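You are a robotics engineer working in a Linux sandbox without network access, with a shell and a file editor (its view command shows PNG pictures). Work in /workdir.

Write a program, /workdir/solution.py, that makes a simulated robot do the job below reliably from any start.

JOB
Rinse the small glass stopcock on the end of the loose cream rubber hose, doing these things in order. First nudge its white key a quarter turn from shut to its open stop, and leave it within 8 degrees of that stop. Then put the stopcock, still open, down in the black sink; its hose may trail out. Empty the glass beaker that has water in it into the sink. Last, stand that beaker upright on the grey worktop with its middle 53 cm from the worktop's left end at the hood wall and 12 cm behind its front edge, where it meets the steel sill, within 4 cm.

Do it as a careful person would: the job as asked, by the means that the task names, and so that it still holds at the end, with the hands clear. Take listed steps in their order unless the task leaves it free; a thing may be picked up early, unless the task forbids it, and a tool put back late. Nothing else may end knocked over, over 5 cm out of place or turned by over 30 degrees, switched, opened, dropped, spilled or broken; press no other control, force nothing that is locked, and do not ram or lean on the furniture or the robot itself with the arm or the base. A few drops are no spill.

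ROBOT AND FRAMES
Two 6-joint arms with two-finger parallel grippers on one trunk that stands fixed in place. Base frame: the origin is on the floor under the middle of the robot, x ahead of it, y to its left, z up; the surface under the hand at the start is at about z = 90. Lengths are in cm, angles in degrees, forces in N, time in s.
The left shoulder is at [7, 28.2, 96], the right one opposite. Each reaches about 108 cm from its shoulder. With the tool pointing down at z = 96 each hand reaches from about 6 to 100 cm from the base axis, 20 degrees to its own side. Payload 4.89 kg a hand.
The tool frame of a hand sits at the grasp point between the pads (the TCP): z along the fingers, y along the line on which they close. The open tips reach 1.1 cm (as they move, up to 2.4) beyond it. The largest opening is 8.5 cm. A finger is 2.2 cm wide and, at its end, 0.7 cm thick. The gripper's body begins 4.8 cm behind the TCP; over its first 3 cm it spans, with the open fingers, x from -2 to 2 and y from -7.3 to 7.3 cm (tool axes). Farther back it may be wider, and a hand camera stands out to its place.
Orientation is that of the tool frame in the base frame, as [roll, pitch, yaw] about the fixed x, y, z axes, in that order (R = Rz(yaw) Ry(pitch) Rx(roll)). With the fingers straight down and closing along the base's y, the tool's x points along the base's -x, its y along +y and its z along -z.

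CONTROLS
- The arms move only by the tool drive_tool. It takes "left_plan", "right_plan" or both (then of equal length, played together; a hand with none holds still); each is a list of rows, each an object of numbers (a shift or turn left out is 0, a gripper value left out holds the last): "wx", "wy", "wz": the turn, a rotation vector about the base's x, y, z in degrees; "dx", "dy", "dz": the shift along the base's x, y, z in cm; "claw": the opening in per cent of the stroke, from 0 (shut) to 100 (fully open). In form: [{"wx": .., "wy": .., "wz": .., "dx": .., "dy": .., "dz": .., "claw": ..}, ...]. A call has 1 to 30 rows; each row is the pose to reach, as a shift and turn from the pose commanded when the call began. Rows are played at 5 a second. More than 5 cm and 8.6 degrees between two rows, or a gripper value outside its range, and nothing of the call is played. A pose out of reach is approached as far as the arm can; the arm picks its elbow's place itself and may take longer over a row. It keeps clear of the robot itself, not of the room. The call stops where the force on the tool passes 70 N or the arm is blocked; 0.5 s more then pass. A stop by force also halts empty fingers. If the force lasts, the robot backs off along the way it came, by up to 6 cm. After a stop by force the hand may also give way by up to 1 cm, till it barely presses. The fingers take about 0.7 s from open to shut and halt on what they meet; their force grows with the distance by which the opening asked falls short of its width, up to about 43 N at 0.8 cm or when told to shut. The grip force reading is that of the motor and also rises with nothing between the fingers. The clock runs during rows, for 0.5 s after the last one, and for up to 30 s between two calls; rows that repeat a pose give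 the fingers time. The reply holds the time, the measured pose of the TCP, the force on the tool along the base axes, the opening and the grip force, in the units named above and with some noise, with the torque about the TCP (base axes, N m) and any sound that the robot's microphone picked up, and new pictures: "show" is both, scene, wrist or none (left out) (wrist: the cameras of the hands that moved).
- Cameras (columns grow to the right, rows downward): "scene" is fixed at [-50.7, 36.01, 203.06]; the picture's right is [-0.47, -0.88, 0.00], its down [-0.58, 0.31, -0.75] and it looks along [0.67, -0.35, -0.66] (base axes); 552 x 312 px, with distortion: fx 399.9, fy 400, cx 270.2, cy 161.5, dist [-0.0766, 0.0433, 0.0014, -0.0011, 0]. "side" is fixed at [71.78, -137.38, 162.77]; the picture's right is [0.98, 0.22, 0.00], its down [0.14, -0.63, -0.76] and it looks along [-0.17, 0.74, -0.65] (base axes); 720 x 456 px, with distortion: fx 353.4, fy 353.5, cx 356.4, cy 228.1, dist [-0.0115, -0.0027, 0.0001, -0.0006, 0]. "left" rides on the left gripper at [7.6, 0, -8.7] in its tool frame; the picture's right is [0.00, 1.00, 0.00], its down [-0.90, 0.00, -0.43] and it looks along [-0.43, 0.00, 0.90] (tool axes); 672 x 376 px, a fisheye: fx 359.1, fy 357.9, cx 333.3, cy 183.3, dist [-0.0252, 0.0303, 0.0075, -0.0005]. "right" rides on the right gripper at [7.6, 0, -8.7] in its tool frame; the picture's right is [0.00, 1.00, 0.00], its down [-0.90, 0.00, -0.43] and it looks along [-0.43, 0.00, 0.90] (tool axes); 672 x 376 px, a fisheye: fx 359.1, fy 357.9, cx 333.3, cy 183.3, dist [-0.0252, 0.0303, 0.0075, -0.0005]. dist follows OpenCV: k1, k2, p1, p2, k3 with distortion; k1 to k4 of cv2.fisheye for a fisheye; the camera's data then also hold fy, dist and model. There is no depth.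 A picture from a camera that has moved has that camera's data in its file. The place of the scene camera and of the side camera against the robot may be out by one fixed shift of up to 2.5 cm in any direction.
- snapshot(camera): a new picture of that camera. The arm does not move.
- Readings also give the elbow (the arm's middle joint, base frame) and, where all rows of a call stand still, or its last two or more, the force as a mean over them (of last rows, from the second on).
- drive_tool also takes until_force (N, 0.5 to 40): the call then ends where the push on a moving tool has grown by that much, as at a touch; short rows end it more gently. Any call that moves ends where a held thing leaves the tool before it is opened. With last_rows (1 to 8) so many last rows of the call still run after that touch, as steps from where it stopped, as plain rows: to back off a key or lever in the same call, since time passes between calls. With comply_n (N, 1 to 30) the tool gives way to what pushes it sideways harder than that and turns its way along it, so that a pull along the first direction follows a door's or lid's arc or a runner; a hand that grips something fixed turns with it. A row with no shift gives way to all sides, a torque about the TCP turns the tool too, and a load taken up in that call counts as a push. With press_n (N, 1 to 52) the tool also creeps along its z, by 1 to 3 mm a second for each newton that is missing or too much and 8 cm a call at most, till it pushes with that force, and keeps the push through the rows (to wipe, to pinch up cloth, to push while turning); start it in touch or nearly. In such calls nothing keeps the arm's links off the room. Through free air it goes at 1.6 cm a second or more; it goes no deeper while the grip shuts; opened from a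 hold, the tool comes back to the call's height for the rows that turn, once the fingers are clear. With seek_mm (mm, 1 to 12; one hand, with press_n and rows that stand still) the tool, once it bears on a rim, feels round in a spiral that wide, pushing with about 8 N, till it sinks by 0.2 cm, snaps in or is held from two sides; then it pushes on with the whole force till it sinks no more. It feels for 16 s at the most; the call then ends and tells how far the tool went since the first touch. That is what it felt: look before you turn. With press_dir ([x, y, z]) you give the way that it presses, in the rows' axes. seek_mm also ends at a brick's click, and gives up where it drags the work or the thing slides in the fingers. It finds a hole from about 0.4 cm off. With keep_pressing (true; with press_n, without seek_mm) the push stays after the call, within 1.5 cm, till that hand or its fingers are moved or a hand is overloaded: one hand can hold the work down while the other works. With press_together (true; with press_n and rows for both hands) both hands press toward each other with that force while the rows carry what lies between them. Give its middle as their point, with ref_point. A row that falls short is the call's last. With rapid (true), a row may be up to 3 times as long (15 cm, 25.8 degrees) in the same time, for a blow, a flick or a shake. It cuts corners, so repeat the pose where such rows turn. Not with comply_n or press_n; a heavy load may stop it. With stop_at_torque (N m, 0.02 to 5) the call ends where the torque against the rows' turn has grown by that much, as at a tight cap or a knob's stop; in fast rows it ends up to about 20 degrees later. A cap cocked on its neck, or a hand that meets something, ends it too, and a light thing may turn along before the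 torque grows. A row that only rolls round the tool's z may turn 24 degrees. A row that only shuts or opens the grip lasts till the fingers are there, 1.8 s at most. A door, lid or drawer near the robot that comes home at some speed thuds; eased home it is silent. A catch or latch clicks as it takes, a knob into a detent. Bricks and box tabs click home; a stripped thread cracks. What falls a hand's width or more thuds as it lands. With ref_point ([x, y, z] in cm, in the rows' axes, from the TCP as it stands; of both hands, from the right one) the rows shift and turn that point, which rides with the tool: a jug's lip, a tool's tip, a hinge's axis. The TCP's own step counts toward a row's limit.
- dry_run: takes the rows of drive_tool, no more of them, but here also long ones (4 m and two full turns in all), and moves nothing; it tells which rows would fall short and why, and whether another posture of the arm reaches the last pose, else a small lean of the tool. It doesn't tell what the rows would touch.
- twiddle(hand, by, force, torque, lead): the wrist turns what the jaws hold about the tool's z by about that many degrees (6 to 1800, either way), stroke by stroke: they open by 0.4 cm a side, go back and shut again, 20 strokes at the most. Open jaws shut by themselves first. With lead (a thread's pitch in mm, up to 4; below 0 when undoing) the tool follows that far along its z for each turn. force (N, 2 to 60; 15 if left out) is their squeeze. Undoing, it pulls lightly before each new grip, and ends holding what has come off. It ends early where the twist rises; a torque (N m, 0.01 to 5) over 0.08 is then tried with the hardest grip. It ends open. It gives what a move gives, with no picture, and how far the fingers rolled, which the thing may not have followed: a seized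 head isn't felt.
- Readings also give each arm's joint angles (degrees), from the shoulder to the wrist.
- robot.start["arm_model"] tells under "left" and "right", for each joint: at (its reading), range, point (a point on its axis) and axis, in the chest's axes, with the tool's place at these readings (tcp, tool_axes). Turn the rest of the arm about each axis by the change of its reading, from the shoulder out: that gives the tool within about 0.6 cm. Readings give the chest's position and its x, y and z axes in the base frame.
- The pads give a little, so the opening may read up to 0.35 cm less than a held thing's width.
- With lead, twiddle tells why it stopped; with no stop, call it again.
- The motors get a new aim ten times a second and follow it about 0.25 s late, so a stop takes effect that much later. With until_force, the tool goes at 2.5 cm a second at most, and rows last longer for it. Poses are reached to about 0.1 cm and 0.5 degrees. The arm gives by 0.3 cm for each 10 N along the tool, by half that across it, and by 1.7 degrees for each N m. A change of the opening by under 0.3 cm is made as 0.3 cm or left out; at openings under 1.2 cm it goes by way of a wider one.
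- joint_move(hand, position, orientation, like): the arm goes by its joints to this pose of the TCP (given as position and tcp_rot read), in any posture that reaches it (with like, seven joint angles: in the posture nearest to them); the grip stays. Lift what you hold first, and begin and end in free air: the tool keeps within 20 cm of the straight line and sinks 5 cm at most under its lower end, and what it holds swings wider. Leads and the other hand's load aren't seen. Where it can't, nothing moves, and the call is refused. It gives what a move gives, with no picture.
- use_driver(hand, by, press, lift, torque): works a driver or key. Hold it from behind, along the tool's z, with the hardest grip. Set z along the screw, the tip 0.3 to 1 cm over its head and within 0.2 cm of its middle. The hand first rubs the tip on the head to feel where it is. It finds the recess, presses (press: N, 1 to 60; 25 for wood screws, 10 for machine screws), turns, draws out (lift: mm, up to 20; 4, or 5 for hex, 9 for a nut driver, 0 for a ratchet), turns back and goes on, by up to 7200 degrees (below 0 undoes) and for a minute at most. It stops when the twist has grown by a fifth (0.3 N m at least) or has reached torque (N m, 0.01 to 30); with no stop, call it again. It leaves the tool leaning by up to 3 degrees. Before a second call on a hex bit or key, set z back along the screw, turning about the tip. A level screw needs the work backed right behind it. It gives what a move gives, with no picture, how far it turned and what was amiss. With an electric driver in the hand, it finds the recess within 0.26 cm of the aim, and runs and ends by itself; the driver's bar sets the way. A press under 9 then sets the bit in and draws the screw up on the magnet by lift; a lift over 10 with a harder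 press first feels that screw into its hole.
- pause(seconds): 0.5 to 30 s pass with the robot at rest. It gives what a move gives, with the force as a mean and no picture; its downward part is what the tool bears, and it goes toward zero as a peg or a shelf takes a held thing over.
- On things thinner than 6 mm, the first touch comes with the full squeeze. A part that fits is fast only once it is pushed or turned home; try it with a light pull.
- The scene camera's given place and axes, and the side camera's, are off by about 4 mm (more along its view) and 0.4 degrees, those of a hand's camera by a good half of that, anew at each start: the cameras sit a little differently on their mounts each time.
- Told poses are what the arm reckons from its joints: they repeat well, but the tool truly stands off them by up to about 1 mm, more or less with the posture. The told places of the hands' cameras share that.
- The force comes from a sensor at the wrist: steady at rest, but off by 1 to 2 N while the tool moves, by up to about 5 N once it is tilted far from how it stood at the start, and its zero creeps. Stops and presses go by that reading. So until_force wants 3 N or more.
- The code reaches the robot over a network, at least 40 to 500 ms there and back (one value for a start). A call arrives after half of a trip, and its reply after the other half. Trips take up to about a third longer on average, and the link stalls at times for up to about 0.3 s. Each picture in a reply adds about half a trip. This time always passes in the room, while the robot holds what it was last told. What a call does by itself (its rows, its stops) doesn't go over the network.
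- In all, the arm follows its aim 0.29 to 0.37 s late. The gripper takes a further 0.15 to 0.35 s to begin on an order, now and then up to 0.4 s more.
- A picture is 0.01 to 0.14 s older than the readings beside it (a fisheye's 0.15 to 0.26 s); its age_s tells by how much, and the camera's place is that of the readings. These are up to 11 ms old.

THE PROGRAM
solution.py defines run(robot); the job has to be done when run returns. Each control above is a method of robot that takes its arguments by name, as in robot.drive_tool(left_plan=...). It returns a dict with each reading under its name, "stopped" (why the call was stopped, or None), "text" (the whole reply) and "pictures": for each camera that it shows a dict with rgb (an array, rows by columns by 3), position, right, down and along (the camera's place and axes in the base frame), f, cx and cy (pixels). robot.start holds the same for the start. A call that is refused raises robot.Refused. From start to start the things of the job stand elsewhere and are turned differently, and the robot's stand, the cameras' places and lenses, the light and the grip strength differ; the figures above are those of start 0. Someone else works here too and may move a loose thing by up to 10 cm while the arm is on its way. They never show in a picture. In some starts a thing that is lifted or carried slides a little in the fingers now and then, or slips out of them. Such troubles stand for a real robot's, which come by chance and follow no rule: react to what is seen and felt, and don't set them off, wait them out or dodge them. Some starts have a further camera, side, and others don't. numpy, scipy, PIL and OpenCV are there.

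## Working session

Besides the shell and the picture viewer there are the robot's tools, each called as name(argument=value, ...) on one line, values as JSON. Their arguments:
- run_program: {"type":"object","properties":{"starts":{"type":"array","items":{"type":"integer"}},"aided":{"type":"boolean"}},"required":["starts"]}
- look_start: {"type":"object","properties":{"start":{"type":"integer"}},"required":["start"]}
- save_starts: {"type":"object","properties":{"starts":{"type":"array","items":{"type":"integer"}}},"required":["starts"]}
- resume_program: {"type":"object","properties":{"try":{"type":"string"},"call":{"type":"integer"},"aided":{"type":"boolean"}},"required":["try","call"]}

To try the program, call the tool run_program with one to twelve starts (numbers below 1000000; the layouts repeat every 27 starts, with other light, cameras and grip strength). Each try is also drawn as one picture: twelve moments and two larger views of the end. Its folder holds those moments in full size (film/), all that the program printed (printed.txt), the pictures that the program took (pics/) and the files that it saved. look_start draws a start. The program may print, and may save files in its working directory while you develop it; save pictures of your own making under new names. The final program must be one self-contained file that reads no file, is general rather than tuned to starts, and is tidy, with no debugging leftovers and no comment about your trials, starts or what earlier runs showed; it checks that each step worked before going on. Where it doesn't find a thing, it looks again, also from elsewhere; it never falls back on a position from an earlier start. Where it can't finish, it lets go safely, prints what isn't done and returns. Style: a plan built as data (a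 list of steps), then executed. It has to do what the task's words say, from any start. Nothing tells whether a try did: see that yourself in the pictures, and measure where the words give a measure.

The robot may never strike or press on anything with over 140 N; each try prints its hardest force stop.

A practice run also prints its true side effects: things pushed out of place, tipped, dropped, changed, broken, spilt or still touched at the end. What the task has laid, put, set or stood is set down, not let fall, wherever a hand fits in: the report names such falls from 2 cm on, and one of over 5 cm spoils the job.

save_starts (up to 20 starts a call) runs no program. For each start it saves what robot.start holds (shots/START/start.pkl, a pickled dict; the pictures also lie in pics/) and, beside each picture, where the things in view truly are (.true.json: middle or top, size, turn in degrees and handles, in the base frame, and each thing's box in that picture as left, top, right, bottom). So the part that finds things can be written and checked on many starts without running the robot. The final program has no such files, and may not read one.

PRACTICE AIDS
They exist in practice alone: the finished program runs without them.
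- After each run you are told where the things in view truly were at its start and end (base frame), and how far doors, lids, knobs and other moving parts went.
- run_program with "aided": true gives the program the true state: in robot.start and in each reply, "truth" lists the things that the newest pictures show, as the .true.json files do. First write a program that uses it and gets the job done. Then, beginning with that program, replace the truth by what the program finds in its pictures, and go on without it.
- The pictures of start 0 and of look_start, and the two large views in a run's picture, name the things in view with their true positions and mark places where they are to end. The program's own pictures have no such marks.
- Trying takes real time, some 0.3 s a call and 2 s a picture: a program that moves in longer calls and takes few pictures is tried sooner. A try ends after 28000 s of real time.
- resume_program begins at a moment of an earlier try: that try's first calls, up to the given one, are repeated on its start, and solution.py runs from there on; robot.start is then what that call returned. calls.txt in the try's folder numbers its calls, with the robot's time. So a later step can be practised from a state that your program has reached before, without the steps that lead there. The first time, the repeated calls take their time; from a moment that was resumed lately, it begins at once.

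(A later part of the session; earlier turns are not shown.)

View /workdir/runs/011_start125/film.png

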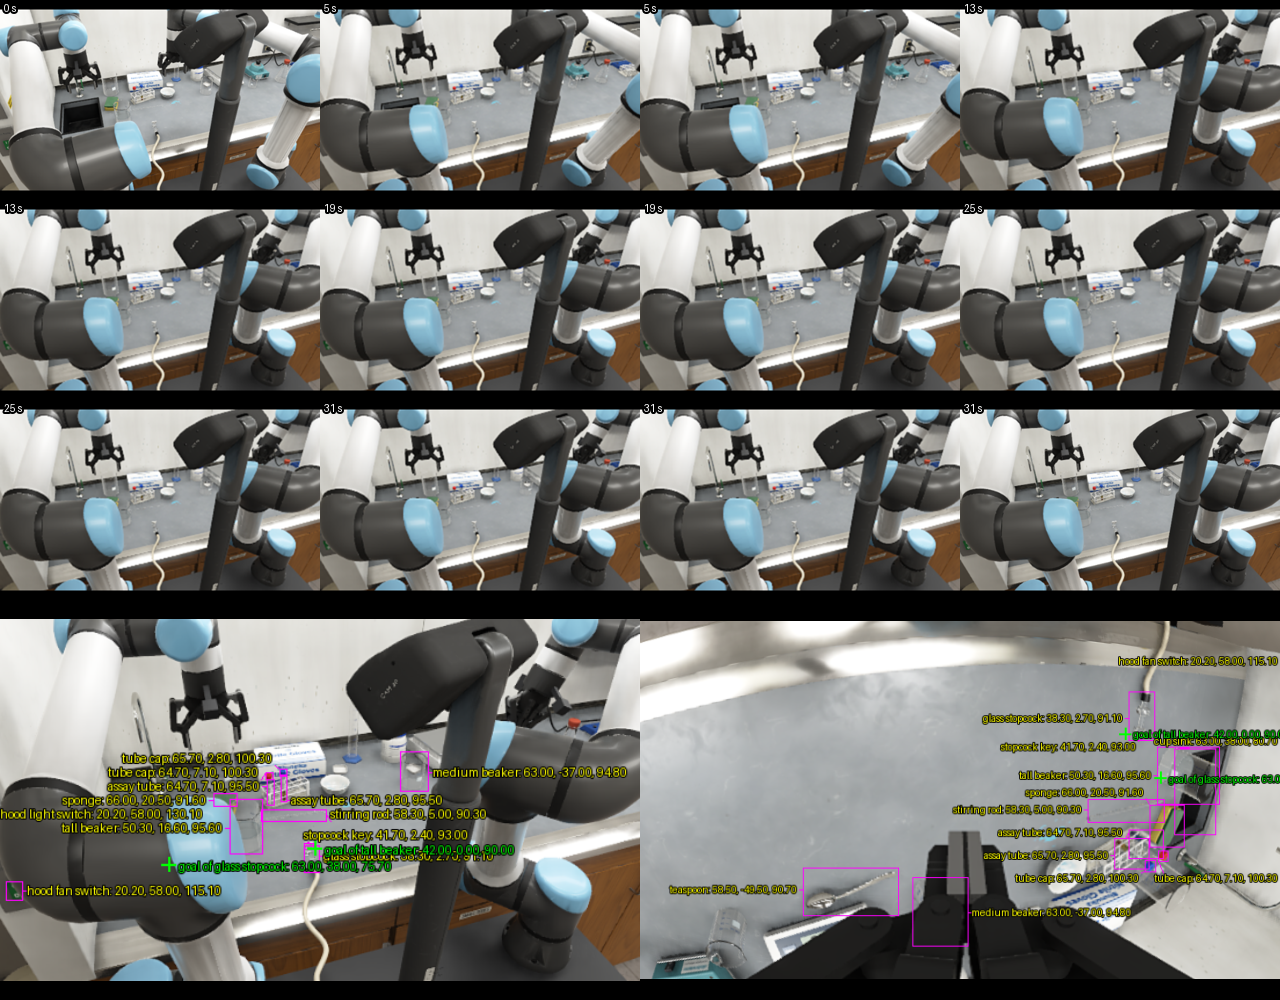

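```bash
cd /workdir && wc -l src/*.py && cat src/a_geom.py src/b_model.py src/c_cam.py
```

```text
   98 src/a_geom.py
  122 src/b_model.py
  117 src/c_cam.py
  202 src/c_find.py
  102 src/d_arm.py
  166 src/e_plan.py
  356 src/f_job.py
   29 src/g_run.py
   58 src/x_dev.py
 1250 total
"""Open a glass stopcock, lay it in the sink, empty the beaker over it and stand the beaker at its place.

Lengths are in cm and angles in degrees, in the robot's base frame.
"""
import collections
import itertools
import math

import cv2
import numpy as np
from scipy import ndimage, optimize
from scipy.spatial.transform import Rotation, Slerp

X, Y, Z = np.eye(3)

# The task's measures.
TOP = 90.0
GOAL_FROM_WALL, GOAL_FROM_EDGE = 53.0, 12.0

# The shapes of the things.
SINK_RIM, SINK_OPENING, SINK_DEPTH = (28.0, 22.0), (26.0, 20.0), 14.3
COLLAR_Z, COLLAR_RADIUS, KEY_TO_COLLAR = TOP + 1.1, 0.8, 6.6
KEY_TOP, KEY_DEPTH, KEY_HALF_LENGTH, KEY_HALF_WIDTH = TOP + 3.8, 0.7, 1.2, 0.25
HOSE_RADIUS = 0.6
BEAKER_RADIUS, RIM_RADIUS, BEAKER_HEIGHT = 3.85, 4.2, 11.1

# The gripper.
STROKE, TIP, OPEN_TIP, FINGER_HALF_WIDTH, FINGER_THICKNESS = 8.5, 2.4, 1.1, 1.1, 0.7

# How things are held.
COLLAR_OPENING, GRIP_Z, CARRYING_Z, POURING_YAW = 3.4, TOP + 6.8, TOP + 15.0, 35.0


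class Trouble(Exception):
    """A step did not work."""


# ---------------------------------------------------------------- geometry

def vec(*values):
    return np.array(values, float)


def norm(v):
    return float(np.linalg.norm(v))


def unit(v):
    return np.asarray(v, float) / norm(v)


def level(v, z=0.0):
    return vec(v[0], v[1], z)


def heading(angle):
    return vec(math.cos(math.radians(angle)), math.sin(math.radians(angle)), 0)


def headings(angles):
    return np.array([heading(angle) for angle in angles])


def bearing(v):
    return math.degrees(math.atan2(v[1], v[0]))


def wrap(angle, period=360.0):
    return (angle + period / 2) % period - period / 2


def turn(axis, angle):
    return cv2.Rodrigues(unit(axis) * math.radians(angle))[0]


def turn_vector(rot):
    return Rotation.from_matrix(rot).as_rotvec(degrees=True)


def tool(yaw, pitch=0.0, lean=0.0, reverse=False):
    """Fingers down, then swung by pitch toward yaw and by lean toward its left.

    The camera is on the side that faces away from yaw, or with reverse on the other side.
    """
    down = np.diag([1.0, -1.0, -1.0] if reverse else [-1.0, 1.0, -1.0])
    return turn(Z, yaw) @ turn(X, lean) @ turn(Y, -pitch) @ down


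def beads(start, end, radius):
    """Spheres (x, y, z, radius) that fill a rod."""
    count = max(1, math.ceil(norm(np.subtract(end, start)) / (0.8 * radius)))
    return np.column_stack([np.linspace(start, end, count + 1), np.full(count + 1, radius)])


def gap_between(a, b):
    return float((np.linalg.norm(a[:, None, :3] - b[None, :, :3], axis=2) - a[:, None, 3] - b[None, :, 3]).min())


# ---------------------------------------------------------------- the arms and the room

def hand_shape(opening):
    """The gripper behind its fingertips, with its camera, as spheres in the tool frame."""
    parts = [beads((0, 0, -10.5), (0, 0, -26), 4.0), beads((0, -2, -7.5), (0, 2, -7.5), 2.2),
             beads((-3.8, 0, -10), (-3.8, 0, -11), 2.3), beads((4, 0, -12), (8.2, 0, -10.1), 1.2),
             beads((8.2, -0.5, -10.1), (8.2, 0.5, -10.1), 2.0)]
    for side, x in itertools.product((-1, 1), (-0.9, 0.9)):
        joint = (x, side * (opening / 2 + 1.9), -2.2 - 0.15 * opening)
        knuckle = (x, side * (5.4 + 0.12 * opening), -6.6 - 0.25 * opening)
        parts += [beads((x / 2, side * (opening / 2 + 0.6), -1), (x / 2, side * (opening / 2 + 0.6), -2), 0.75),
                  beads(joint, knuckle, 1.0)]
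    return np.vstack(parts)


def tip_reach(opening):
    return TIP - (TIP - OPEN_TIP) * (opening / STROKE) ** 2


def finger_shape(opening):
    """What the fingers hide from the hand's camera, as spheres in the tool frame."""
    end, parts = tip_reach(opening), []
    for side, x in itertools.product((-1, 1), (-0.7, 0.7)):
        y = side * (opening / 2 + 0.45)
        parts += [beads((x, y, end - 0.3), (x, y, end - 4), 0.8), beads((x, y + side, end - 2.5), (x, y + side, end - 6), 1.3)]
    return np.vstack(parts)


class Linkage:
    """Where the links of one arm stand for a pose of its tool."""

    def __init__(self, model, chest):
        point = np.array(model["point"]) + chest
        across = np.array(model["axis"][1])
        self.base = point[0]
        self.offset = (point[6] - point[0]) @ across
        self.side = -np.sign(self.offset)
        self.upper = norm(np.cross(point[3] - point[1], across))
        self.fore = norm(np.cross(point[4] - point[3], across))
        finger = np.array(model["tool_axes"][2])
        self.link = norm(np.cross(point[6] - point[5], finger))
        self.hand = (np.array(model["tcp"]) + chest - point[5]) @ finger

    def wrist(self, position, finger, flipped):
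        """The wrist's centre, the arm plane's forward and left axes, and the axis of the last link."""
        centre = position - self.hand * finger
        out = level(centre - self.base)
        ahead = heading(bearing(out) - math.degrees(math.asin(np.clip(self.offset / norm(out), -1, 1))))
        left = vec(-ahead[1], ahead[0], 0)
        return centre, ahead, left, unit(np.cross(finger, left)) * (-1 if flipped else 1)

    def roll(self, position, rot, flipped=False):
        """The last joint's angle about the fingers."""
        last = self.wrist(position, rot[:, 2], flipped)[3]
        return math.degrees(math.atan2(last @ rot[:, 1], -last @ rot[:, 0]))

    def oriented(self, position, finger, roll, flipped=False):
        x = turn(finger, roll) @ -self.wrist(position, finger, flipped)[3]
        return np.column_stack([x, np.cross(finger, x), finger])

    def shape(self, position, rot, hand, flipped=False, strict=True):
        """Spheres that fill the arm and the hand, or None if the pose is beyond the joints."""
        centre, ahead, left, last = self.wrist(position, rot[:, 2], flipped)
        outward = self.side * left
        wrist = centre - self.link * last - self.offset * left
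        span = norm(wrist - self.base)
        reachable = (22 < span < self.upper + self.fore - 1.5 and abs(rot[:, 2] @ left) < 0.94
                     and abs(self.roll(position, rot, flipped)) < 172)
        if strict and not reachable:
            return None
        span = min(span, self.upper + self.fore - 0.01)
        rise = math.atan2(wrist[2] - self.base[2], (wrist - self.base) @ ahead)
        rise += math.acos((span ** 2 + self.upper ** 2 - self.fore ** 2) / (2 * span * self.upper))
        elbow = self.base + self.upper * (math.cos(rise) * ahead + math.sin(rise) * Z)
        corner = centre - self.link * last
        return np.vstack([
            np.column_stack([position + hand[:, :3] @ rot.T, hand[:, 3]]),
            beads(corner - last, centre, 4.0), beads(wrist + 1.3 * outward, corner, 4.0),
            beads(elbow, wrist, 4.0), beads(elbow - 2 * outward, elbow - 14 * outward, 5.6),
            beads(self.base - 13.8 * outward, elbow - 13.8 * outward, 5.2)])


class Hood:
    """The hood's fixed parts, placed by the sink's middle and heading and by the worktop's two edges."""

    def __init__(self, sink, yaw, to_edge, to_wall):
        self.sink, self.yaw, self.to_edge, self.to_wall = level(sink), yaw, to_edge, to_wall
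        self.axes = turn(Z, yaw)
        self.goal = self.at(GOAL_FROM_EDGE - to_edge, to_wall - GOAL_FROM_WALL, TOP)
        tap = [self.at(3, 0, TOP + 26), self.at(3.5, 0, TOP + 34), self.at(19, 0, TOP + 34), self.at(19, 0, TOP)]
        self.tap = np.vstack([beads(a, b, 1.2) for a, b in zip(tap, tap[1:])])

    def at(self, back, left, z):
        return self.sink + self.axes @ vec(back, left, z)

    def local(self, points):
        return (np.asarray(points)[..., :3] - self.sink) @ self.axes

    def is_at_sink(self, point):
        return bool((abs(self.local(point)[:2]) < SINK_RIM).all())

    def clearance(self, spheres, beaker=None):
        """The gap from spheres to the hood, to the row of things at its back and to the beaker."""
        (back, left, z), radius = self.local(spheres).T, spheres[:, 3]

        def outside(*distances):
            distances = np.array(distances)
            return np.linalg.norm(np.maximum(distances, 0), axis=0) + np.minimum(distances.max(axis=0), 0)

        front = -self.to_edge - 10
        to_opening = np.minimum(SINK_OPENING[0] / 2 - abs(back), SINK_OPENING[1] / 2 - abs(left))
        gaps = [outside(z - TOP, front - back, to_opening),
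                outside(self.to_wall - left, front - back),
                outside(TOP + 82 - z, back - front - 6),
                outside(z - TOP - 11, 0.5 - back, left + SINK_RIM[1] / 2),
                outside(z - TOP - 10, -4 - back, left + 70)]
        if beaker is not None:
            across = np.linalg.norm(spheres[:, :2] - beaker[:2], axis=1)
            gaps.append(outside(z - TOP - BEAKER_HEIGHT, across - RIM_RADIUS - 0.2))
        return min(float((np.array(gaps) - radius).min()), gap_between(spheres, self.tap))


# ---------------------------------------------------------------- pictures

class View:
    """A picture from a hand's fisheye camera. What the robot's spheres hide counts as unseen (NaN)."""

    def __init__(self, picture, shift=0.0, spheres=None):
        self.eye = np.array(picture["position"], float) + shift
        self.axes = np.array([picture["right"], picture["down"], picture["along"]], float)
        self.focal = vec(picture["f"], picture["fy"])
        self.middle = vec(picture["cx"], picture["cy"])
        self.lens = np.r_[picture["dist"][::-1], 1.0]
        rgb = np.asarray(picture["rgb"], np.float32)
        self.hidden = np.zeros(rgb.shape[:2], np.float32)
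        if spheres is not None:
            self.hidden[self.covered(spheres)] = np.nan
        self.grey = cv2.GaussianBlur(rgb.mean(axis=2), (0, 0), 0.7)
        self.light = np.log(self.grey + 30)
        red, green, blue = cv2.GaussianBlur(rgb, (0, 0), 1.3).transpose(2, 0, 1)
        self.warmth = (red - blue) / (red + blue + 40)
        self.cream = self.warmth + 0.15 * np.log(green + 30)
        self.aqua = (green - red) / (green + red + 40)

    def covered(self, spheres):
        rows, columns = self.hidden.shape
        rays = self.ray(lattice(np.arange(2, columns, 4), np.arange(2, rows, 4))).swapaxes(0, 1)
        toward, radius = spheres[:, :3] - self.eye, spheres[:, 3]
        distance = np.linalg.norm(toward, axis=1)
        apart = distance > radius + 4
        covered = (rays @ toward[apart].T > np.sqrt(distance[apart] ** 2 - radius[apart] ** 2)).any(axis=2)
        return cv2.resize(covered.astype(np.uint8), (columns, rows), interpolation=cv2.INTER_NEAREST) > 0

    def pixel(self, points):
        local = (np.asarray(points, float) - self.eye) @ self.axes.T
        off_axis = np.hypot(local[..., 0], local[..., 1]) + 1e-9
        angle = np.minimum(np.arctan2(off_axis, local[..., 2]), 1.5)
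        scale = angle * np.polyval(self.lens, angle ** 2) / off_axis
        return self.middle + self.focal * local[..., :2] * scale[..., None]

    def ray(self, pixels):
        flat = (np.asarray(pixels, float) - self.middle) / self.focal
        angle = bent = np.linalg.norm(flat, axis=-1, keepdims=True) + 1e-9
        for _ in range(8):
            angle = bent / np.polyval(self.lens, angle ** 2)
        return np.concatenate([flat / bent * np.sin(angle), np.cos(angle)], axis=-1) @ self.axes

    def values(self, image, points):
        return sample(image + self.hidden, self.pixel(points))

    def share_seen(self, points):
        return float(np.isfinite(self.values(self.grey, points)).mean())

    def edges(self, blur):
        """Each pixel's edge strength (0 to 1) and doubled direction, as a complex number."""
        down, right = np.gradient(np.log(cv2.GaussianBlur(self.grey, (0, 0), 0.5) + 30))
        slope = right + 1j * down
        field = -slope ** 2 / (abs(slope) ** 2 + max(0.012, 3 * np.median(abs(slope))) ** 2)
        return ndimage.gaussian_filter(field, blur)

    def along_edges(self, edges, points, tangents):
        """How well the picture's edges follow the tangents at the points."""
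        pixels = self.pixel(points)
        way = (self.pixel(points + 0.1 * tangents) - pixels) @ np.array([1, 1j])
        return (sample(edges + self.hidden, pixels) * np.exp(-2j * np.angle(way))).real


def lattice(*axes):
    """All combinations of the values, as an array of points; a single value adds no dimension."""
    return np.squeeze(np.stack(np.meshgrid(*axes, indexing="ij"), axis=-1)).astype(float)


def around(half, step):
    return np.arange(-round(half / step), round(half / step) + 1) * step


def sample(image, pixels):
    return ndimage.map_coordinates(image, [pixels[..., 1], pixels[..., 0]], order=1, cval=np.nan)


def mean_seen(values, axis=-1, least=0.0):
    """The mean of what is seen; with less than the share least in sight, the rest counts as zero."""
    seen = np.isfinite(values)
    return np.where(seen, values, 0).sum(axis) / np.maximum(seen.sum(axis), least * values.shape[axis] + 1e-9)


def peak(scores):
    return np.unravel_index(np.argmax(scores), scores.shape)


def climb(score, start, steps):
    """The nearby values with the highest score."""
    simplex = np.vstack([start, start + np.diag(steps)])
    return optimize.minimize(lambda values: -score(values), start, method="Nelder-Mead",
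                             options={"initial_simplex": simplex, "xatol": 0.01, "fatol": 1e-4}).x


def camera_shift(picture, position, rot):
    """How far the camera sits off its told place, in the tool frame, and the share of the open pads' outline that agrees."""
    view = View(picture)
    points, outward = [], []
    for side in (-1, 1):
        y = side * STROKE / 2
        for start, end, way in (((-1.1, y, -0.5), (-1.1, y, 0.7), -side * Y), ((-0.7, y, OPEN_TIP), (0.6, y, OPEN_TIP), -side * Y),
                                ((0.92, y + 0.1 * side, OPEN_TIP), (0.92, y + 0.5 * side, OPEN_TIP), X)):
            points.append(np.linspace(start, end, 8))
            outward.append(np.tile(way, (8, 1)))
    points, outward = np.vstack(points), np.vstack(outward)

    def steps(shift, width):
        inner, outer = (view.values(view.grey, position + (points - shift + side * outward) @ rot.T) for side in (-width, width))
        return np.nan_to_num(outer - inner)

    shifts = lattice(*[around(0.8, 0.08)] * 3).reshape(-1, 1, 3)
    shift = shifts[np.argmax(np.clip(steps(shifts, 0.1), -10, 60).mean(axis=1)), 0]
    shift = climb(lambda s: np.sqrt(np.maximum(steps(s, 0.04), 0) + 1).mean(), shift, (0.04,) * 3)
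    return shift, float(np.mean(steps(shift, 0.07) > np.maximum(15, 0.6 * steps(shift, 0.2))))
```

```bash
cd /workdir && cat src/c_find.py
```

```text
# ---------------------------------------------------------------- finding things

class Stopcock:
    """The collar's middle, the key's pivot, the heading from one to the other, and how far the key is turned from shut."""

    def __init__(self, collar, key, key_heading):
        self.collar, self.key, self.yaw = collar, key, bearing(key - collar)
        self.along = heading(self.yaw)
        self.turned = wrap(key_heading - self.yaw - 135, 180) + 45

    def shifted(self, shift):
        return Stopcock(self.collar + shift, self.key + shift, self.yaw + 90 + self.turned)


def find_hood(view):
    """The hood, from the black sink and from the worktop's edges at the wall and at the sill; or None."""
    step = 0.5
    points = level(view.eye) + lattice(around(70, step), around(70, step), TOP)
    grey = view.values(view.grey, points)
    dark = np.nan_to_num(np.sign(0.5 * np.median(view.grey) - grey))
    reach = (abs(lattice(around(17, step), around(14, step))) - np.divide(SINK_RIM, 2)).max(axis=-1)
    kernel = np.where(reach < 0, 1 / (reach < 0).sum(), -1 / (reach >= 0).sum())
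    guess = points[peak(cv2.filter2D(dark, -1, kernel))]

    shares = np.linspace(-0.45, 0.45, 25)
    rim = np.vstack([lattice(shares, (-0.5, 0.5), 0).reshape(-1, 3), lattice((-0.5, 0.5), shares, 0).reshape(-1, 3)])
    outward, rim = 2 * rim * (abs(rim) == 0.5), rim * (*SINK_RIM, 0)

    def contrast(place, width):
        inner, outer = (view.values(view.light, vec(*place[:2], TOP + 0.2) + (rim + side * outward) @ turn(Z, place[2]).T)
                        for side in (-width, width))
        return mean_seen(np.clip(outer - inner, -0.6, 0.6), least=0.6)

    place = vec(*guess[:2], 0)
    for width in (0.6, 0.25, 0.1):
        place = climb(lambda p: contrast(p, width), place, (width, width, 2 * width))
    if contrast(place, 0.4) < 0.4:
        return None
    sink, axes = vec(*place[:2], TOP), turn(Z, place[2])
    to_wall = first_border(view, sink, axes[:, 1], np.arange(SINK_RIM[1] / 2 + 1, 40, 0.1), np.outer(np.arange(-30, 12), axes[:, 0]))
    to_edge = first_border(view, sink, -axes[:, 0], np.arange(SINK_RIM[0] / 2 + 1, 60, 0.1), np.outer(np.arange(-45, 10), axes[:, 1]))
    return Hood(sink, place[2], to_edge, to_wall) if to_wall and to_edge else None


def first_border(view, origin, way, distances, line):
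    """How far along way the first long, straight border on the worktop lies; or None."""
    points = origin + distances[:, None, None] * way + line
    steps = [abs(view.values(image, points + 0.3 * way) - view.values(image, points - 0.3 * way))
             for image in (view.light, 4 * view.warmth)]
    strength = mean_seen(np.minimum(sum(steps), 0.2), least=0.35)
    strong = np.flatnonzero(strength > 0.13)
    if len(strong) == 0:
        return None
    near = slice(strong[0], strong[0] + 12)
    return float(distances[near][np.argmax(mean_seen(sum(steps), least=0.35)[near])])


def fit_key(view, guess, reach):
    """The white key's pivot, its heading and its contrast, within reach of the guess."""
    step = max(0.03, norm(view.eye - guess) / 600)
    span = around(reach + 1.8, step)
    points = level(guess, KEY_TOP - KEY_DEPTH / 2) + lattice(span, span, 0)
    plan = view.values(view.grey, points)
    if not np.isfinite(plan).any():
        return guess, 0.0, 0.0
    plan = np.where(np.isfinite(plan), plan, np.nanmedian(plan))
    plan = np.log(cv2.morphologyEx(plan, cv2.MORPH_OPEN, disc(0.15 / step)) + 30)
    sight = guess - view.eye
    smear = sight[:2] / sight[2] * (KEY_DEPTH / 2 - 0.1)
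    spots = lattice(around(1.8, step), around(1.8, step))
    within = np.linalg.norm(points[..., :2] - guess[:2], axis=-1) <= reach

    def response(angle, band):
        outside = np.inf
        for share in np.linspace(-1, 1, 5):
            corner = abs((spots + share * smear) @ turn(Z, angle)[:2, :2]) - (KEY_HALF_LENGTH - 0.15, KEY_HALF_WIDTH - 0.15)
            outside = np.minimum(outside, np.linalg.norm(np.maximum(corner, 0), axis=-1) + np.minimum(corner.max(axis=-1), 0) - 0.15)
        kernel = -outside * np.exp(-0.5 * (outside / band) ** 2)
        kernel = np.where(kernel > 0, kernel / kernel[kernel > 0].sum(), kernel / -kernel[kernel < 0].sum())
        return np.where(within, cv2.filter2D(plan, -1, kernel.astype(np.float32)), -1)

    angle = max(range(0, 180, 10), key=lambda a: response(a, 0.16).max())
    rough = response(angle, 0.16)
    within = np.linalg.norm(points - points[peak(rough)], axis=-1) <= 0.3
    angles = angle + around(10, 1)
    fine = np.array([response(a, max(0.08, 1.5 * step)) for a in angles])
    best, *spot = peak(fine)
    return level(points[tuple(spot)], COLLAR_Z), float(angles[best]), float(rough.max())


def disc(radius):
    return (np.linalg.norm(lattice(around(radius, 1), around(radius, 1)), axis=-1) <= radius + 0.3).astype(np.uint8)


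def hose_likeness(view, points, ways):
    """How much the picture shows a cream strip as wide as the hose, running the given ways through the points."""
    across = np.cross(ways, Z)
    middle, left, right = (view.values(view.cream, points + side * across) for side in (0, 1.1, -1.1))
    return middle - np.fmax(left, right)


def find_stopcock(view, hood, guess, reach, rolled):
    """The stopcock within reach of the guess: a black collar between a cream hose and a white key; or None.

    Where it may have rolled on to its side, the collar and the hose will do, and its key counts as open.
    """
    step = 0.12 if reach > 15 else 0.06
    points = level(guess, COLLAR_Z) + lattice(around(reach, step), around(reach, step), 0)
    plan = np.nan_to_num(view.values(view.grey, points)).astype(np.uint8)
    ground = np.minimum(cv2.morphologyEx(plan, cv2.MORPH_CLOSE, np.ones((round(3.5 / step),) * 2)), 1.1 * np.median(view.grey))
    black = cv2.morphologyEx(((plan > 0) & (plan < 0.55 * ground)).astype(np.uint8), cv2.MORPH_CLOSE, disc(0.5 / step))
    labels, _ = ndimage.label(cv2.morphologyEx(black, cv2.MORPH_OPEN, disc(0.35 / step)))
    ways, found = headings(np.arange(0, 360, 6)), []
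    for label, box in enumerate(ndimage.find_objects(labels), 1):
        blob = points[box][labels[box] == label]
        collar = blob.mean(axis=0)
        if not (1.3 < len(blob) * step ** 2 < 6 and -hood.to_edge - 8 < hood.local(collar)[0] < 8):
            continue
        hose = mean_seen(hose_likeness(view, collar - np.linspace(1.5, 2.5, 5)[:, None, None] * ways, ways), axis=0, least=0.5)
        if hose.max() < 0.03:
            continue
        along = ways[np.argmax(hose)]
        key, angle, contrast = fit_key(view, collar + KEY_TO_COLLAR * along, 2.5)
        if contrast > 0.06 and abs(norm(key - collar) - KEY_TO_COLLAR) < 0.7:
            found.append((min(hose.max(), 0.15) + min(contrast, 0.2), Stopcock(collar, key, angle)))
        elif rolled and hose.max() > 0.06:
            found.append((hose.max() - 1, Stopcock(collar, collar + KEY_TO_COLLAR * along, bearing(along))))
    return max(found, key=lambda entry: entry[0])[1] if found else None


def collar_is_at(view, stopcock):
    across = np.cross(stopcock.along, Z)
    middle = view.values(view.grey, stopcock.collar + np.outer(around(0.4, 0.2), across))
    beside = view.values(view.grey, stopcock.collar + np.outer((-1.5, -1.3, 1.3, 1.5), across))
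    return not mean_seen(middle) > 0.6 * mean_seen(beside) > 0


def trace_hose(view, stopcock):
    """The hose's course from the collar on, as far as it is seen: points 1 cm apart, in the stopcock's axes."""
    course, yaw = [level(stopcock.collar - 1.5 * stopcock.along, TOP + HOSE_RADIUS)], stopcock.yaw + 180
    while len(course) < 34:
        yaws = yaw + around(36, 4)
        ways = headings(yaws)
        fits = mean_seen(hose_likeness(view, course[-1] + np.linspace(0.7, 3, 6)[:, None, None] * ways, ways), axis=0, least=0.7)
        if fits.max() < 0.015:
            break
        yaw = yaws[np.argmax(fits)]
        course.append(course[-1] + heading(yaw))
    return (np.array(course) - stopcock.collar) @ turn(Z, stopcock.yaw)


def hose_is_in_sink(view, hood):
    points = hood.at(0, 0, TOP) + lattice(*(around(side / 2 - 1.5, 0.25) for side in SINK_OPENING), 0) @ hood.axes.T
    warm = view.values(view.warmth, points) > np.median(view.warmth) + 0.04
    return np.mean(warm & (view.values(view.grey, points) > 0.45 * np.median(view.grey))) > 0.006


def beaker_outline(view, centres):
    """Points and tangents of a beaker's rim, foot and two sides, as the view shows them."""
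    ways = headings(np.arange(0, 360, 10))
    centres = centres[..., None, :]
    rim = centres + (RIM_RADIUS - 0.1) * ways + (BEAKER_HEIGHT - 0.1) * Z
    foot = centres + (BEAKER_RADIUS - 0.1) * ways + 0.2 * Z
    toward = (view.eye - centres) * (1, 1, 0)
    distance = np.maximum(np.linalg.norm(toward, axis=-1, keepdims=True), BEAKER_RADIUS + 0.01)
    cosine, toward = BEAKER_RADIUS / distance, toward / distance
    sides = [centres + BEAKER_RADIUS * (cosine * toward + side * np.sqrt(1 - cosine ** 2) * np.cross(Z, toward))
             + np.outer(np.linspace(1, BEAKER_HEIGHT - 1.5, 12), Z) for side in (-1, 1)]
    return (rim, np.cross(Z, ways)), (foot, np.cross(Z, ways)), (np.concatenate(sides, axis=-2), Z)


def water_likeness(view, edges, centre):
    """How much a beaker here shows water: the ring of its surface, and its tint against the worktop (0 to 0.3)."""
    ways = headings(np.arange(0, 360, 10))
    rings = centre + (BEAKER_RADIUS - 0.25) * ways + np.arange(2, 8, 0.1)[:, None, None] * Z
    ring = mean_seen(view.along_edges(edges, rings, np.cross(Z, ways)), least=0.6).max()
    inside, outside = (view.values(view.aqua, centre + 2.5 * Z + np.multiply.outer(radii, ways)) for radii in ((1, 2, 3), (6, 7.5)))
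    seen = np.isfinite(inside).any() and np.isfinite(outside).any()
    tint = np.nanmedian(inside) - np.nanmedian(outside) if seen else 0
    return 0.4 * min(ring, 0.4) + 20 * np.clip(tint, 0, 0.007)


def find_beaker(view, hood, guess, reach):
    """The middle of the tall beaker's foot within reach of the guess, and how sure that is; at the guess it is surer."""
    def outline_fit(edges, centres):
        rim, foot, sides = (mean_seen(view.along_edges(edges, *part), least=0.6) for part in beaker_outline(view, centres))
        return 0.5 * rim + 0.2 * foot + 0.3 * sides

    soft, sharp = view.edges(2.5), view.edges(1.0)
    centres = level(guess, TOP) + lattice(around(reach, 0.4), around(reach, 0.4), 0)
    local = hood.local(centres)
    free = (local[..., 0] < 2) & ((abs(local[..., :2]) - np.divide(SINK_RIM, 2)).max(axis=-1) > 2)
    rough = np.where(free, outline_fit(soft, centres), -1)
    rough = np.where(rough == ndimage.maximum_filter(rough, 5), rough, -1).ravel()
    found = []
    for centre in centres.reshape(-1, 3)[np.argsort(-rough)[:6]]:
        near = centre + lattice(around(0.4, 0.04), around(0.4, 0.04), 0)
        fits = outline_fit(sharp, near)
        centre = near[peak(fits)]
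        found.append((centre, fits.max() + water_likeness(view, sharp, centre) + 0.15 * (norm(level(centre - guess)) < 1.2)))
    return max(found, key=lambda entry: entry[1])
```

```bash
cd /workdir && cat src/d_arm.py src/e_plan.py
```

```text
# ---------------------------------------------------------------- moving

class Arm(Linkage):
    """One arm: its commanded pose, its readings and its moves."""

    def __init__(self, robot, name):
        super().__init__(robot.start["arm_model"][name], vec(*robot.start["chest position"]))
        self.robot, self.name, self.reply = robot, name, robot.start
        self.flipped = self.read("joint angles")[5] < 0
        self.position, self.rot = self.measured()
        self.camera, self.shut = (np.zeros(3), 0.7), False

    def call(self, control, **arguments):
        try:
            return getattr(self.robot, control)(**arguments)
        except self.robot.Refused as refusal:
            raise Trouble(str(refusal)) from refusal

    def read(self, what):
        return np.array(self.reply[f"{self.name}_{what}"], float)

    def opening(self):
        return float(self.read("opening"))

    def holds(self):
        return self.shut and self.opening() > 0.5

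    def measured(self):
        return self.read("position"), Rotation.from_euler("xyz", self.read("tcp_rot"), degrees=True).as_matrix()

    def spheres(self):
        hand = np.vstack([hand_shape(self.opening()), finger_shape(self.opening())])
        return self.shape(self.position, self.rot, hand, self.flipped, strict=False)

    def line(self, start, end, step=4.0, swing=7.0):
        """Poses from start to end, eased at both ends; the wrist rolls the way that its joint allows."""
        (p0, r0), (p1, r1) = start, end
        roll0, roll1 = self.roll(p0, r0, self.flipped), self.roll(p1, r1, self.flipped)
        shares = np.linspace(0, 1, 41)
        places = p0 + shares[:, None] * (p1 - p0)
        rots = [self.oriented(p, unit(r0[:, 2] + s * (r1[:, 2] - r0[:, 2])), roll0 + s * (roll1 - roll0), self.flipped)
                for s, p in zip(shares, places)]
        rots = Rotation.from_matrix(rots)
        turns = np.degrees((rots[1:] * rots[:-1].inv()).magnitude())
        effort = np.r_[0, np.cumsum(np.maximum(turns / swing, norm(p1 - p0) / 40 / step) + 1e-6)]
        count = math.ceil(effort[-1]) + (2 if effort[-1] > 2 else 0)
        pace = np.minimum(1, np.minimum(np.arange(1, count + 1), np.arange(count, 0, -1)) / 2.5)
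        marks = np.interp(np.cumsum(pace) / pace.sum() * effort[-1], effort, shares)
        return list(zip(p0 + marks[:, None] * (p1 - p0), Slerp(shares, rots)(marks).as_matrix()))

    def play(self, poses, opening=None, touch=None):
        """Run through poses; with touch (N), stop there and return True. Any other stop is a trouble."""
        options = {"until_force": touch} if touch else {}
        self.shut = self.shut if opening is None else opening == 0
        for first in range(0, len(poses), 22):
            part, rows = poses[first:first + 22], []
            for position, rot in part:
                values = np.r_[position - self.position, turn_vector(rot @ self.rot.T)]
                rows.append(dict(zip(("dx", "dy", "dz", "wx", "wy", "wz"), map(float, values))))
                if opening is not None:
                    rows[-1]["claw"] = min(100.0, 100 * opening / STROKE)
            self.reply = self.call("drive_tool", **{f"{self.name}_plan": rows}, **options)
            self.position, self.rot = part[-1]
            position, rot = self.measured()
            stopped = self.reply["stopped"]
            if stopped or norm(position - self.position) > 1.0 or norm(turn_vector(rot @ self.rot.T)) > 4:
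                self.position, self.rot = position, rot
                if touch and stopped and "force" in stopped:
                    return True
                raise Trouble(stopped or f"the {self.name} hand fell short")
        return False

    def move(self, position, rot=None, step=4.0, swing=7.0, opening=None, touch=None):
        end = (np.asarray(position, float), self.rot if rot is None else rot)
        return self.play(self.line((self.position, self.rot), end, step, swing), opening, touch)

    def grip(self, opening):
        self.play([(self.position, self.rot)], opening)

    def flip(self, position, rot):
        """Go by the joints to a pose with the wrist turned over, so that the camera rides on top of a level hand."""
        self.reply = self.call("joint_move", hand=self.name, position=position.tolist(), like=[45, 0, 0, 110, 20, -90, 0],
                               orientation=Rotation.from_matrix(rot).as_euler("xyz", degrees=True).tolist())
        self.position, self.rot = self.measured()
        self.flipped = self.read("joint angles")[5] < 0
        if self.reply["stopped"] or not self.flipped:
            raise Trouble("the wrist did not turn over")

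    def load(self, seconds):
        """The downward force on the hand at rest."""
        self.reply = self.call("pause", seconds=seconds)
        return -float(self.read("wrist_force")[2])

    def look(self, other):
        """A picture from the hand at rest; open pads in it put the camera's place right."""
        self.reply = self.call("pause", seconds=0.5)
        picture = self.call("snapshot", camera=self.name)["pictures"][self.name]
        if self.opening() > STROKE - 0.05 and self.camera[1] < 0.97:
            self.camera = max(self.camera, camera_shift(picture, *self.measured()), key=lambda fit: fit[1])
        return View(picture, self.rot @ self.camera[0], np.vstack([self.spheres(), other.spheres()]))


# ---------------------------------------------------------------- choosing poses

def collar_grasp(stopcock, pitch, lean, reverse):
    """The tool's pose with its pads round the collar and its lowest corner just over the worktop."""
    rot = tool(stopcock.yaw, pitch, lean, reverse)
    lowest = max(abs(rot[2]) @ (FINGER_HALF_WIDTH, opening / 2 + FINGER_THICKNESS, tip_reach(opening))
                 for opening in (COLLAR_OPENING, 2 * COLLAR_RADIUS))
    return stopcock.collar + rot[:, 2] * (TOP + 0.15 + lowest - COLLAR_Z) / rot[2, 2], rot


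def collar_grasps(pitches):
    """The grasps (pitch, lean, reverse) whose pads reach past the collar's middle."""
    return [(pitch, lean, reverse) for pitch, lean, reverse in itertools.product(pitches, (0, 10, -10, 20, -20), (False, True))
            if abs(pitch) + 3 * abs(lean) <= 75]


def nudging_rot(stopcock, quarter, tilt, toward):
    return turn(heading(stopcock.yaw + toward + 90), tilt) @ tool(stopcock.yaw + 35 + 90 * quarter)


def nudging_position(pivot, yaw, rot, angle, radius):
    """Where the tool stands when a corner of its shut fingers lies behind the key's wing at this angle."""
    corners = np.array([(x * FINGER_HALF_WIDTH, y * FINGER_THICKNESS, TIP) for x in (-1, 1) for y in (-1, 1)]) @ rot.T
    corner = corners[np.argmin(corners @ heading(yaw + 80))] - 0.3 * rot[:, 2]
    wing = yaw + 90 + angle
    return level(pivot, KEY_TOP - 0.3) + radius * heading(wing) + KEY_HALF_WIDTH * heading(wing - 90) - corner


def plan_key_turn(arms, hood, stopcock, beaker):
    """The roomiest way for one hand to hold the collar while the other nudges the key.

    Returns the room that it leaves, the holding arm and its grasp, and the nudging arm and its stance.
    """
    holds, nudges = {arm: [] for arm in arms}, {arm: [] for arm in arms}
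    holding_hand, nudging_hand = hand_shape(COLLAR_OPENING), hand_shape(0.0)
    tilts = [(0, 0), *itertools.product((10, 20), range(0, 360, 45))]
    for arm in arms:
        for grasp in collar_grasps(range(10, 46, 5)):
            spheres = arm.shape(*collar_grasp(stopcock, *grasp), holding_hand)
            if spheres is not None:
                holds[arm].append((hood.clearance(spheres, beaker), 0.02 * grasp[0] + 0.06 * abs(grasp[1]), grasp, spheres))
        for quarter, (tilt, toward) in itertools.product(range(4), tilts):
            rot = nudging_rot(stopcock, quarter, tilt, toward)
            spheres = arm.shape(nudging_position(stopcock.key, stopcock.yaw, rot, 70, 1.0), rot, nudging_hand)
            if spheres is not None:
                nudges[arm].append((hood.clearance(spheres, beaker) - 0.7, 0.04 * tilt, (quarter, tilt, toward), spheres))
    best, plan = -np.inf, (-np.inf, None, None, None, None)
    for holder, nudger in (arms, arms[::-1]):
        for hold, nudge in itertools.product(holds[holder], nudges[nudger]):
            room, cost = min(hold[0], nudge[0], 2.0), hold[1] + nudge[1]
            if room > 0 and 2 * room - cost > best:
                room = min(room, gap_between(hold[3], nudge[3]) - 1.0)
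                if 2 * room - cost > best:
                    best, plan = 2 * room - cost, (room, holder, hold[2], nudger, nudge[2])
    return plan


def single_grasps(arm, hood, stopcock, beaker):
    """The grasps of the collar that leave room, each with its merit."""
    hand, merits = hand_shape(COLLAR_OPENING), {}
    for grasp in collar_grasps(range(-10, 31, 10)):
        spheres = arm.shape(*collar_grasp(stopcock, *grasp), hand)
        room = -1 if spheres is None else hood.clearance(spheres, beaker)
        if room > 0.3:
            merits[grasp] = min(room, 2.0) - 0.01 * abs(grasp[0]) - (grasp[1] / 24) ** 2
    if not merits:
        raise Trouble("there is no room to take the stopcock")
    return merits


def plan_shift(arms, hood, stopcock, beaker):
    """The left hand's grasp, and a shift that gives both hands room at the stopcock; it rather pulls the hose than pushes it."""
    def merit(shift):
        moved = stopcock.shifted(shift)
        backs = hood.local([moved.key, moved.collar])[:, 0]
        if backs.min() < 3 - hood.to_edge or backs.max() > -8 or norm(level(moved.key - beaker)) < 8:
            return -np.inf
        return plan_key_turn(arms, hood, moved, beaker)[0] + shift @ (0.08 * stopcock.along - 0.03 * X) - 0.05 * norm(shift)

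    def grasps(shift):
        return single_grasps(arms[0], hood, stopcock.shifted(shift), beaker)

    value, shift = max(((merit(shift), shift) for shift in np.multiply.outer((5, 10), headings(range(0, 360, 45))).reshape(-1, 3)),
                       key=lambda entry: entry[0])
    before, after = grasps(np.zeros(3)), grasps(shift)
    common = before.keys() & after.keys()
    if value == -np.inf or not common:
        raise Trouble("there is no room to work on the key")
    return max(common, key=lambda grasp: min(before[grasp], after[grasp])), shift


def laying_places(arm, hood):
    """For each way to hold the tool, the roomiest place for the collar on the sink's floor, with that room."""
    hand, places = hand_shape(COLLAR_OPENING), []
    for yaw, pitch, lean, reverse in itertools.product(range(-60, 61, 15), (0, 10, 20), (0, 10, 20), (False, True)):
        rot, best = tool(hood.yaw + yaw, pitch, lean, reverse), (0.8, None)
        for back, left in itertools.product((0, -2, 2, 3.5), range(-2, 5)):
            place = hood.at(back, left, COLLAR_Z - SINK_DEPTH)
            spheres = arm.shape(place - 1.7 * rot[:, 2], rot, hand)
            if spheres is not None:
                end = hood.local(place + (KEY_TO_COLLAR + 1.2) * heading(hood.yaw + yaw))[:2]
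                room = min(hood.clearance(spheres), *(np.divide(SINK_OPENING, 2) - abs(end)), 2.5)
                best = max(best, (room, place), key=lambda entry: entry[0])
        if best[1] is not None:
            places.append((*best, rot))
    return places


def plan_laying(arm, hood, stopcock, hose, beaker, places):
    """The grasp, and the tool's pose in the sink, that lay the stopcock level with its hose trailing to the front left."""
    best, plan = -np.inf, None
    for grasp, merit in single_grasps(arm, hood, stopcock, beaker).items():
        position, rot = collar_grasp(stopcock, *grasp)
        for room, place, laying_rot in places:
            change = laying_rot @ rot.T
            along, _, up = (change @ turn(Z, stopcock.yaw)).T
            end = hood.local(place + (KEY_TO_COLLAR + 1.2) * along)[:2]
            if not -0.35 < along[2] < 0.06 or (np.divide(SINK_OPENING, 2) - abs(end)).min() < 1.2:
                continue
            astray = abs(wrap(bearing(along) + bearing(hose[-1]) - hood.yaw - 155))
            value = merit + room - 0.03 * math.degrees(math.acos(min(1, up[2]))) - (astray / 45) ** 2
            if value > best:
                raised = place - KEY_TO_COLLAR * min(along[2], 0) * Z
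                best, plan = value, (grasp, raised + change @ (position - stopcock.collar), laying_rot)
    if plan is None:
        raise Trouble("there is no way to lay the stopcock in the sink")
    return plan


def level_hand(yaw):
    """A nearly level hand with its camera on top."""
    return tool(yaw, 80, 0, True)


def turned_over_pose(hood):
    """Where the right hand turns its wrist over and waits."""
    return hood.at(-18, -68, TOP + 28), level_hand(hood.yaw + 10)


def plan_beaker_grasp(arm, hood, place):
    """The roomiest heading from which a level hand comes at a beaker that stands at this place."""
    def merit(yaw):
        shapes = [arm.shape(level(place, GRIP_Z) - back * heading(yaw), level_hand(yaw), hand_shape(STROKE), True) for back in (0, 12)]
        room = min(-9 if spheres is None else hood.clearance(spheres) for spheres in shapes)
        return min(room, 1.5) - 0.01 * abs(yaw - hood.yaw - 50)

    return max(hood.yaw + np.arange(10, 81, 10), key=merit)


def pouring_pose(hood, spot, tilt):
    """The tool's pose with the hand level, the beaker rolled to its left and its lip over the spot."""
    yaw = hood.yaw + POURING_YAW
    rot = turn(-heading(yaw), tilt) @ tool(yaw, 88, 0, True)
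    lip = rot @ level_hand(0).T @ vec(0, RIM_RADIUS, TOP + BEAKER_HEIGHT - GRIP_Z)
    return level(spot - lip, CARRYING_Z), rot


def plan_pouring(arm, hood):
    """The spot nearest to the sink's middle that the arm can pour into."""
    for share in np.linspace(0, 1, 8):
        spot = hood.at(-7 * share, -2 - 3 * share, TOP)
        if all(arm.shape(*pouring_pose(hood, spot, tilt), hand_shape(STROKE), True) is not None for tilt in range(0, 126, 25)):
            return spot
    raise Trouble("the sink is out of reach")
```

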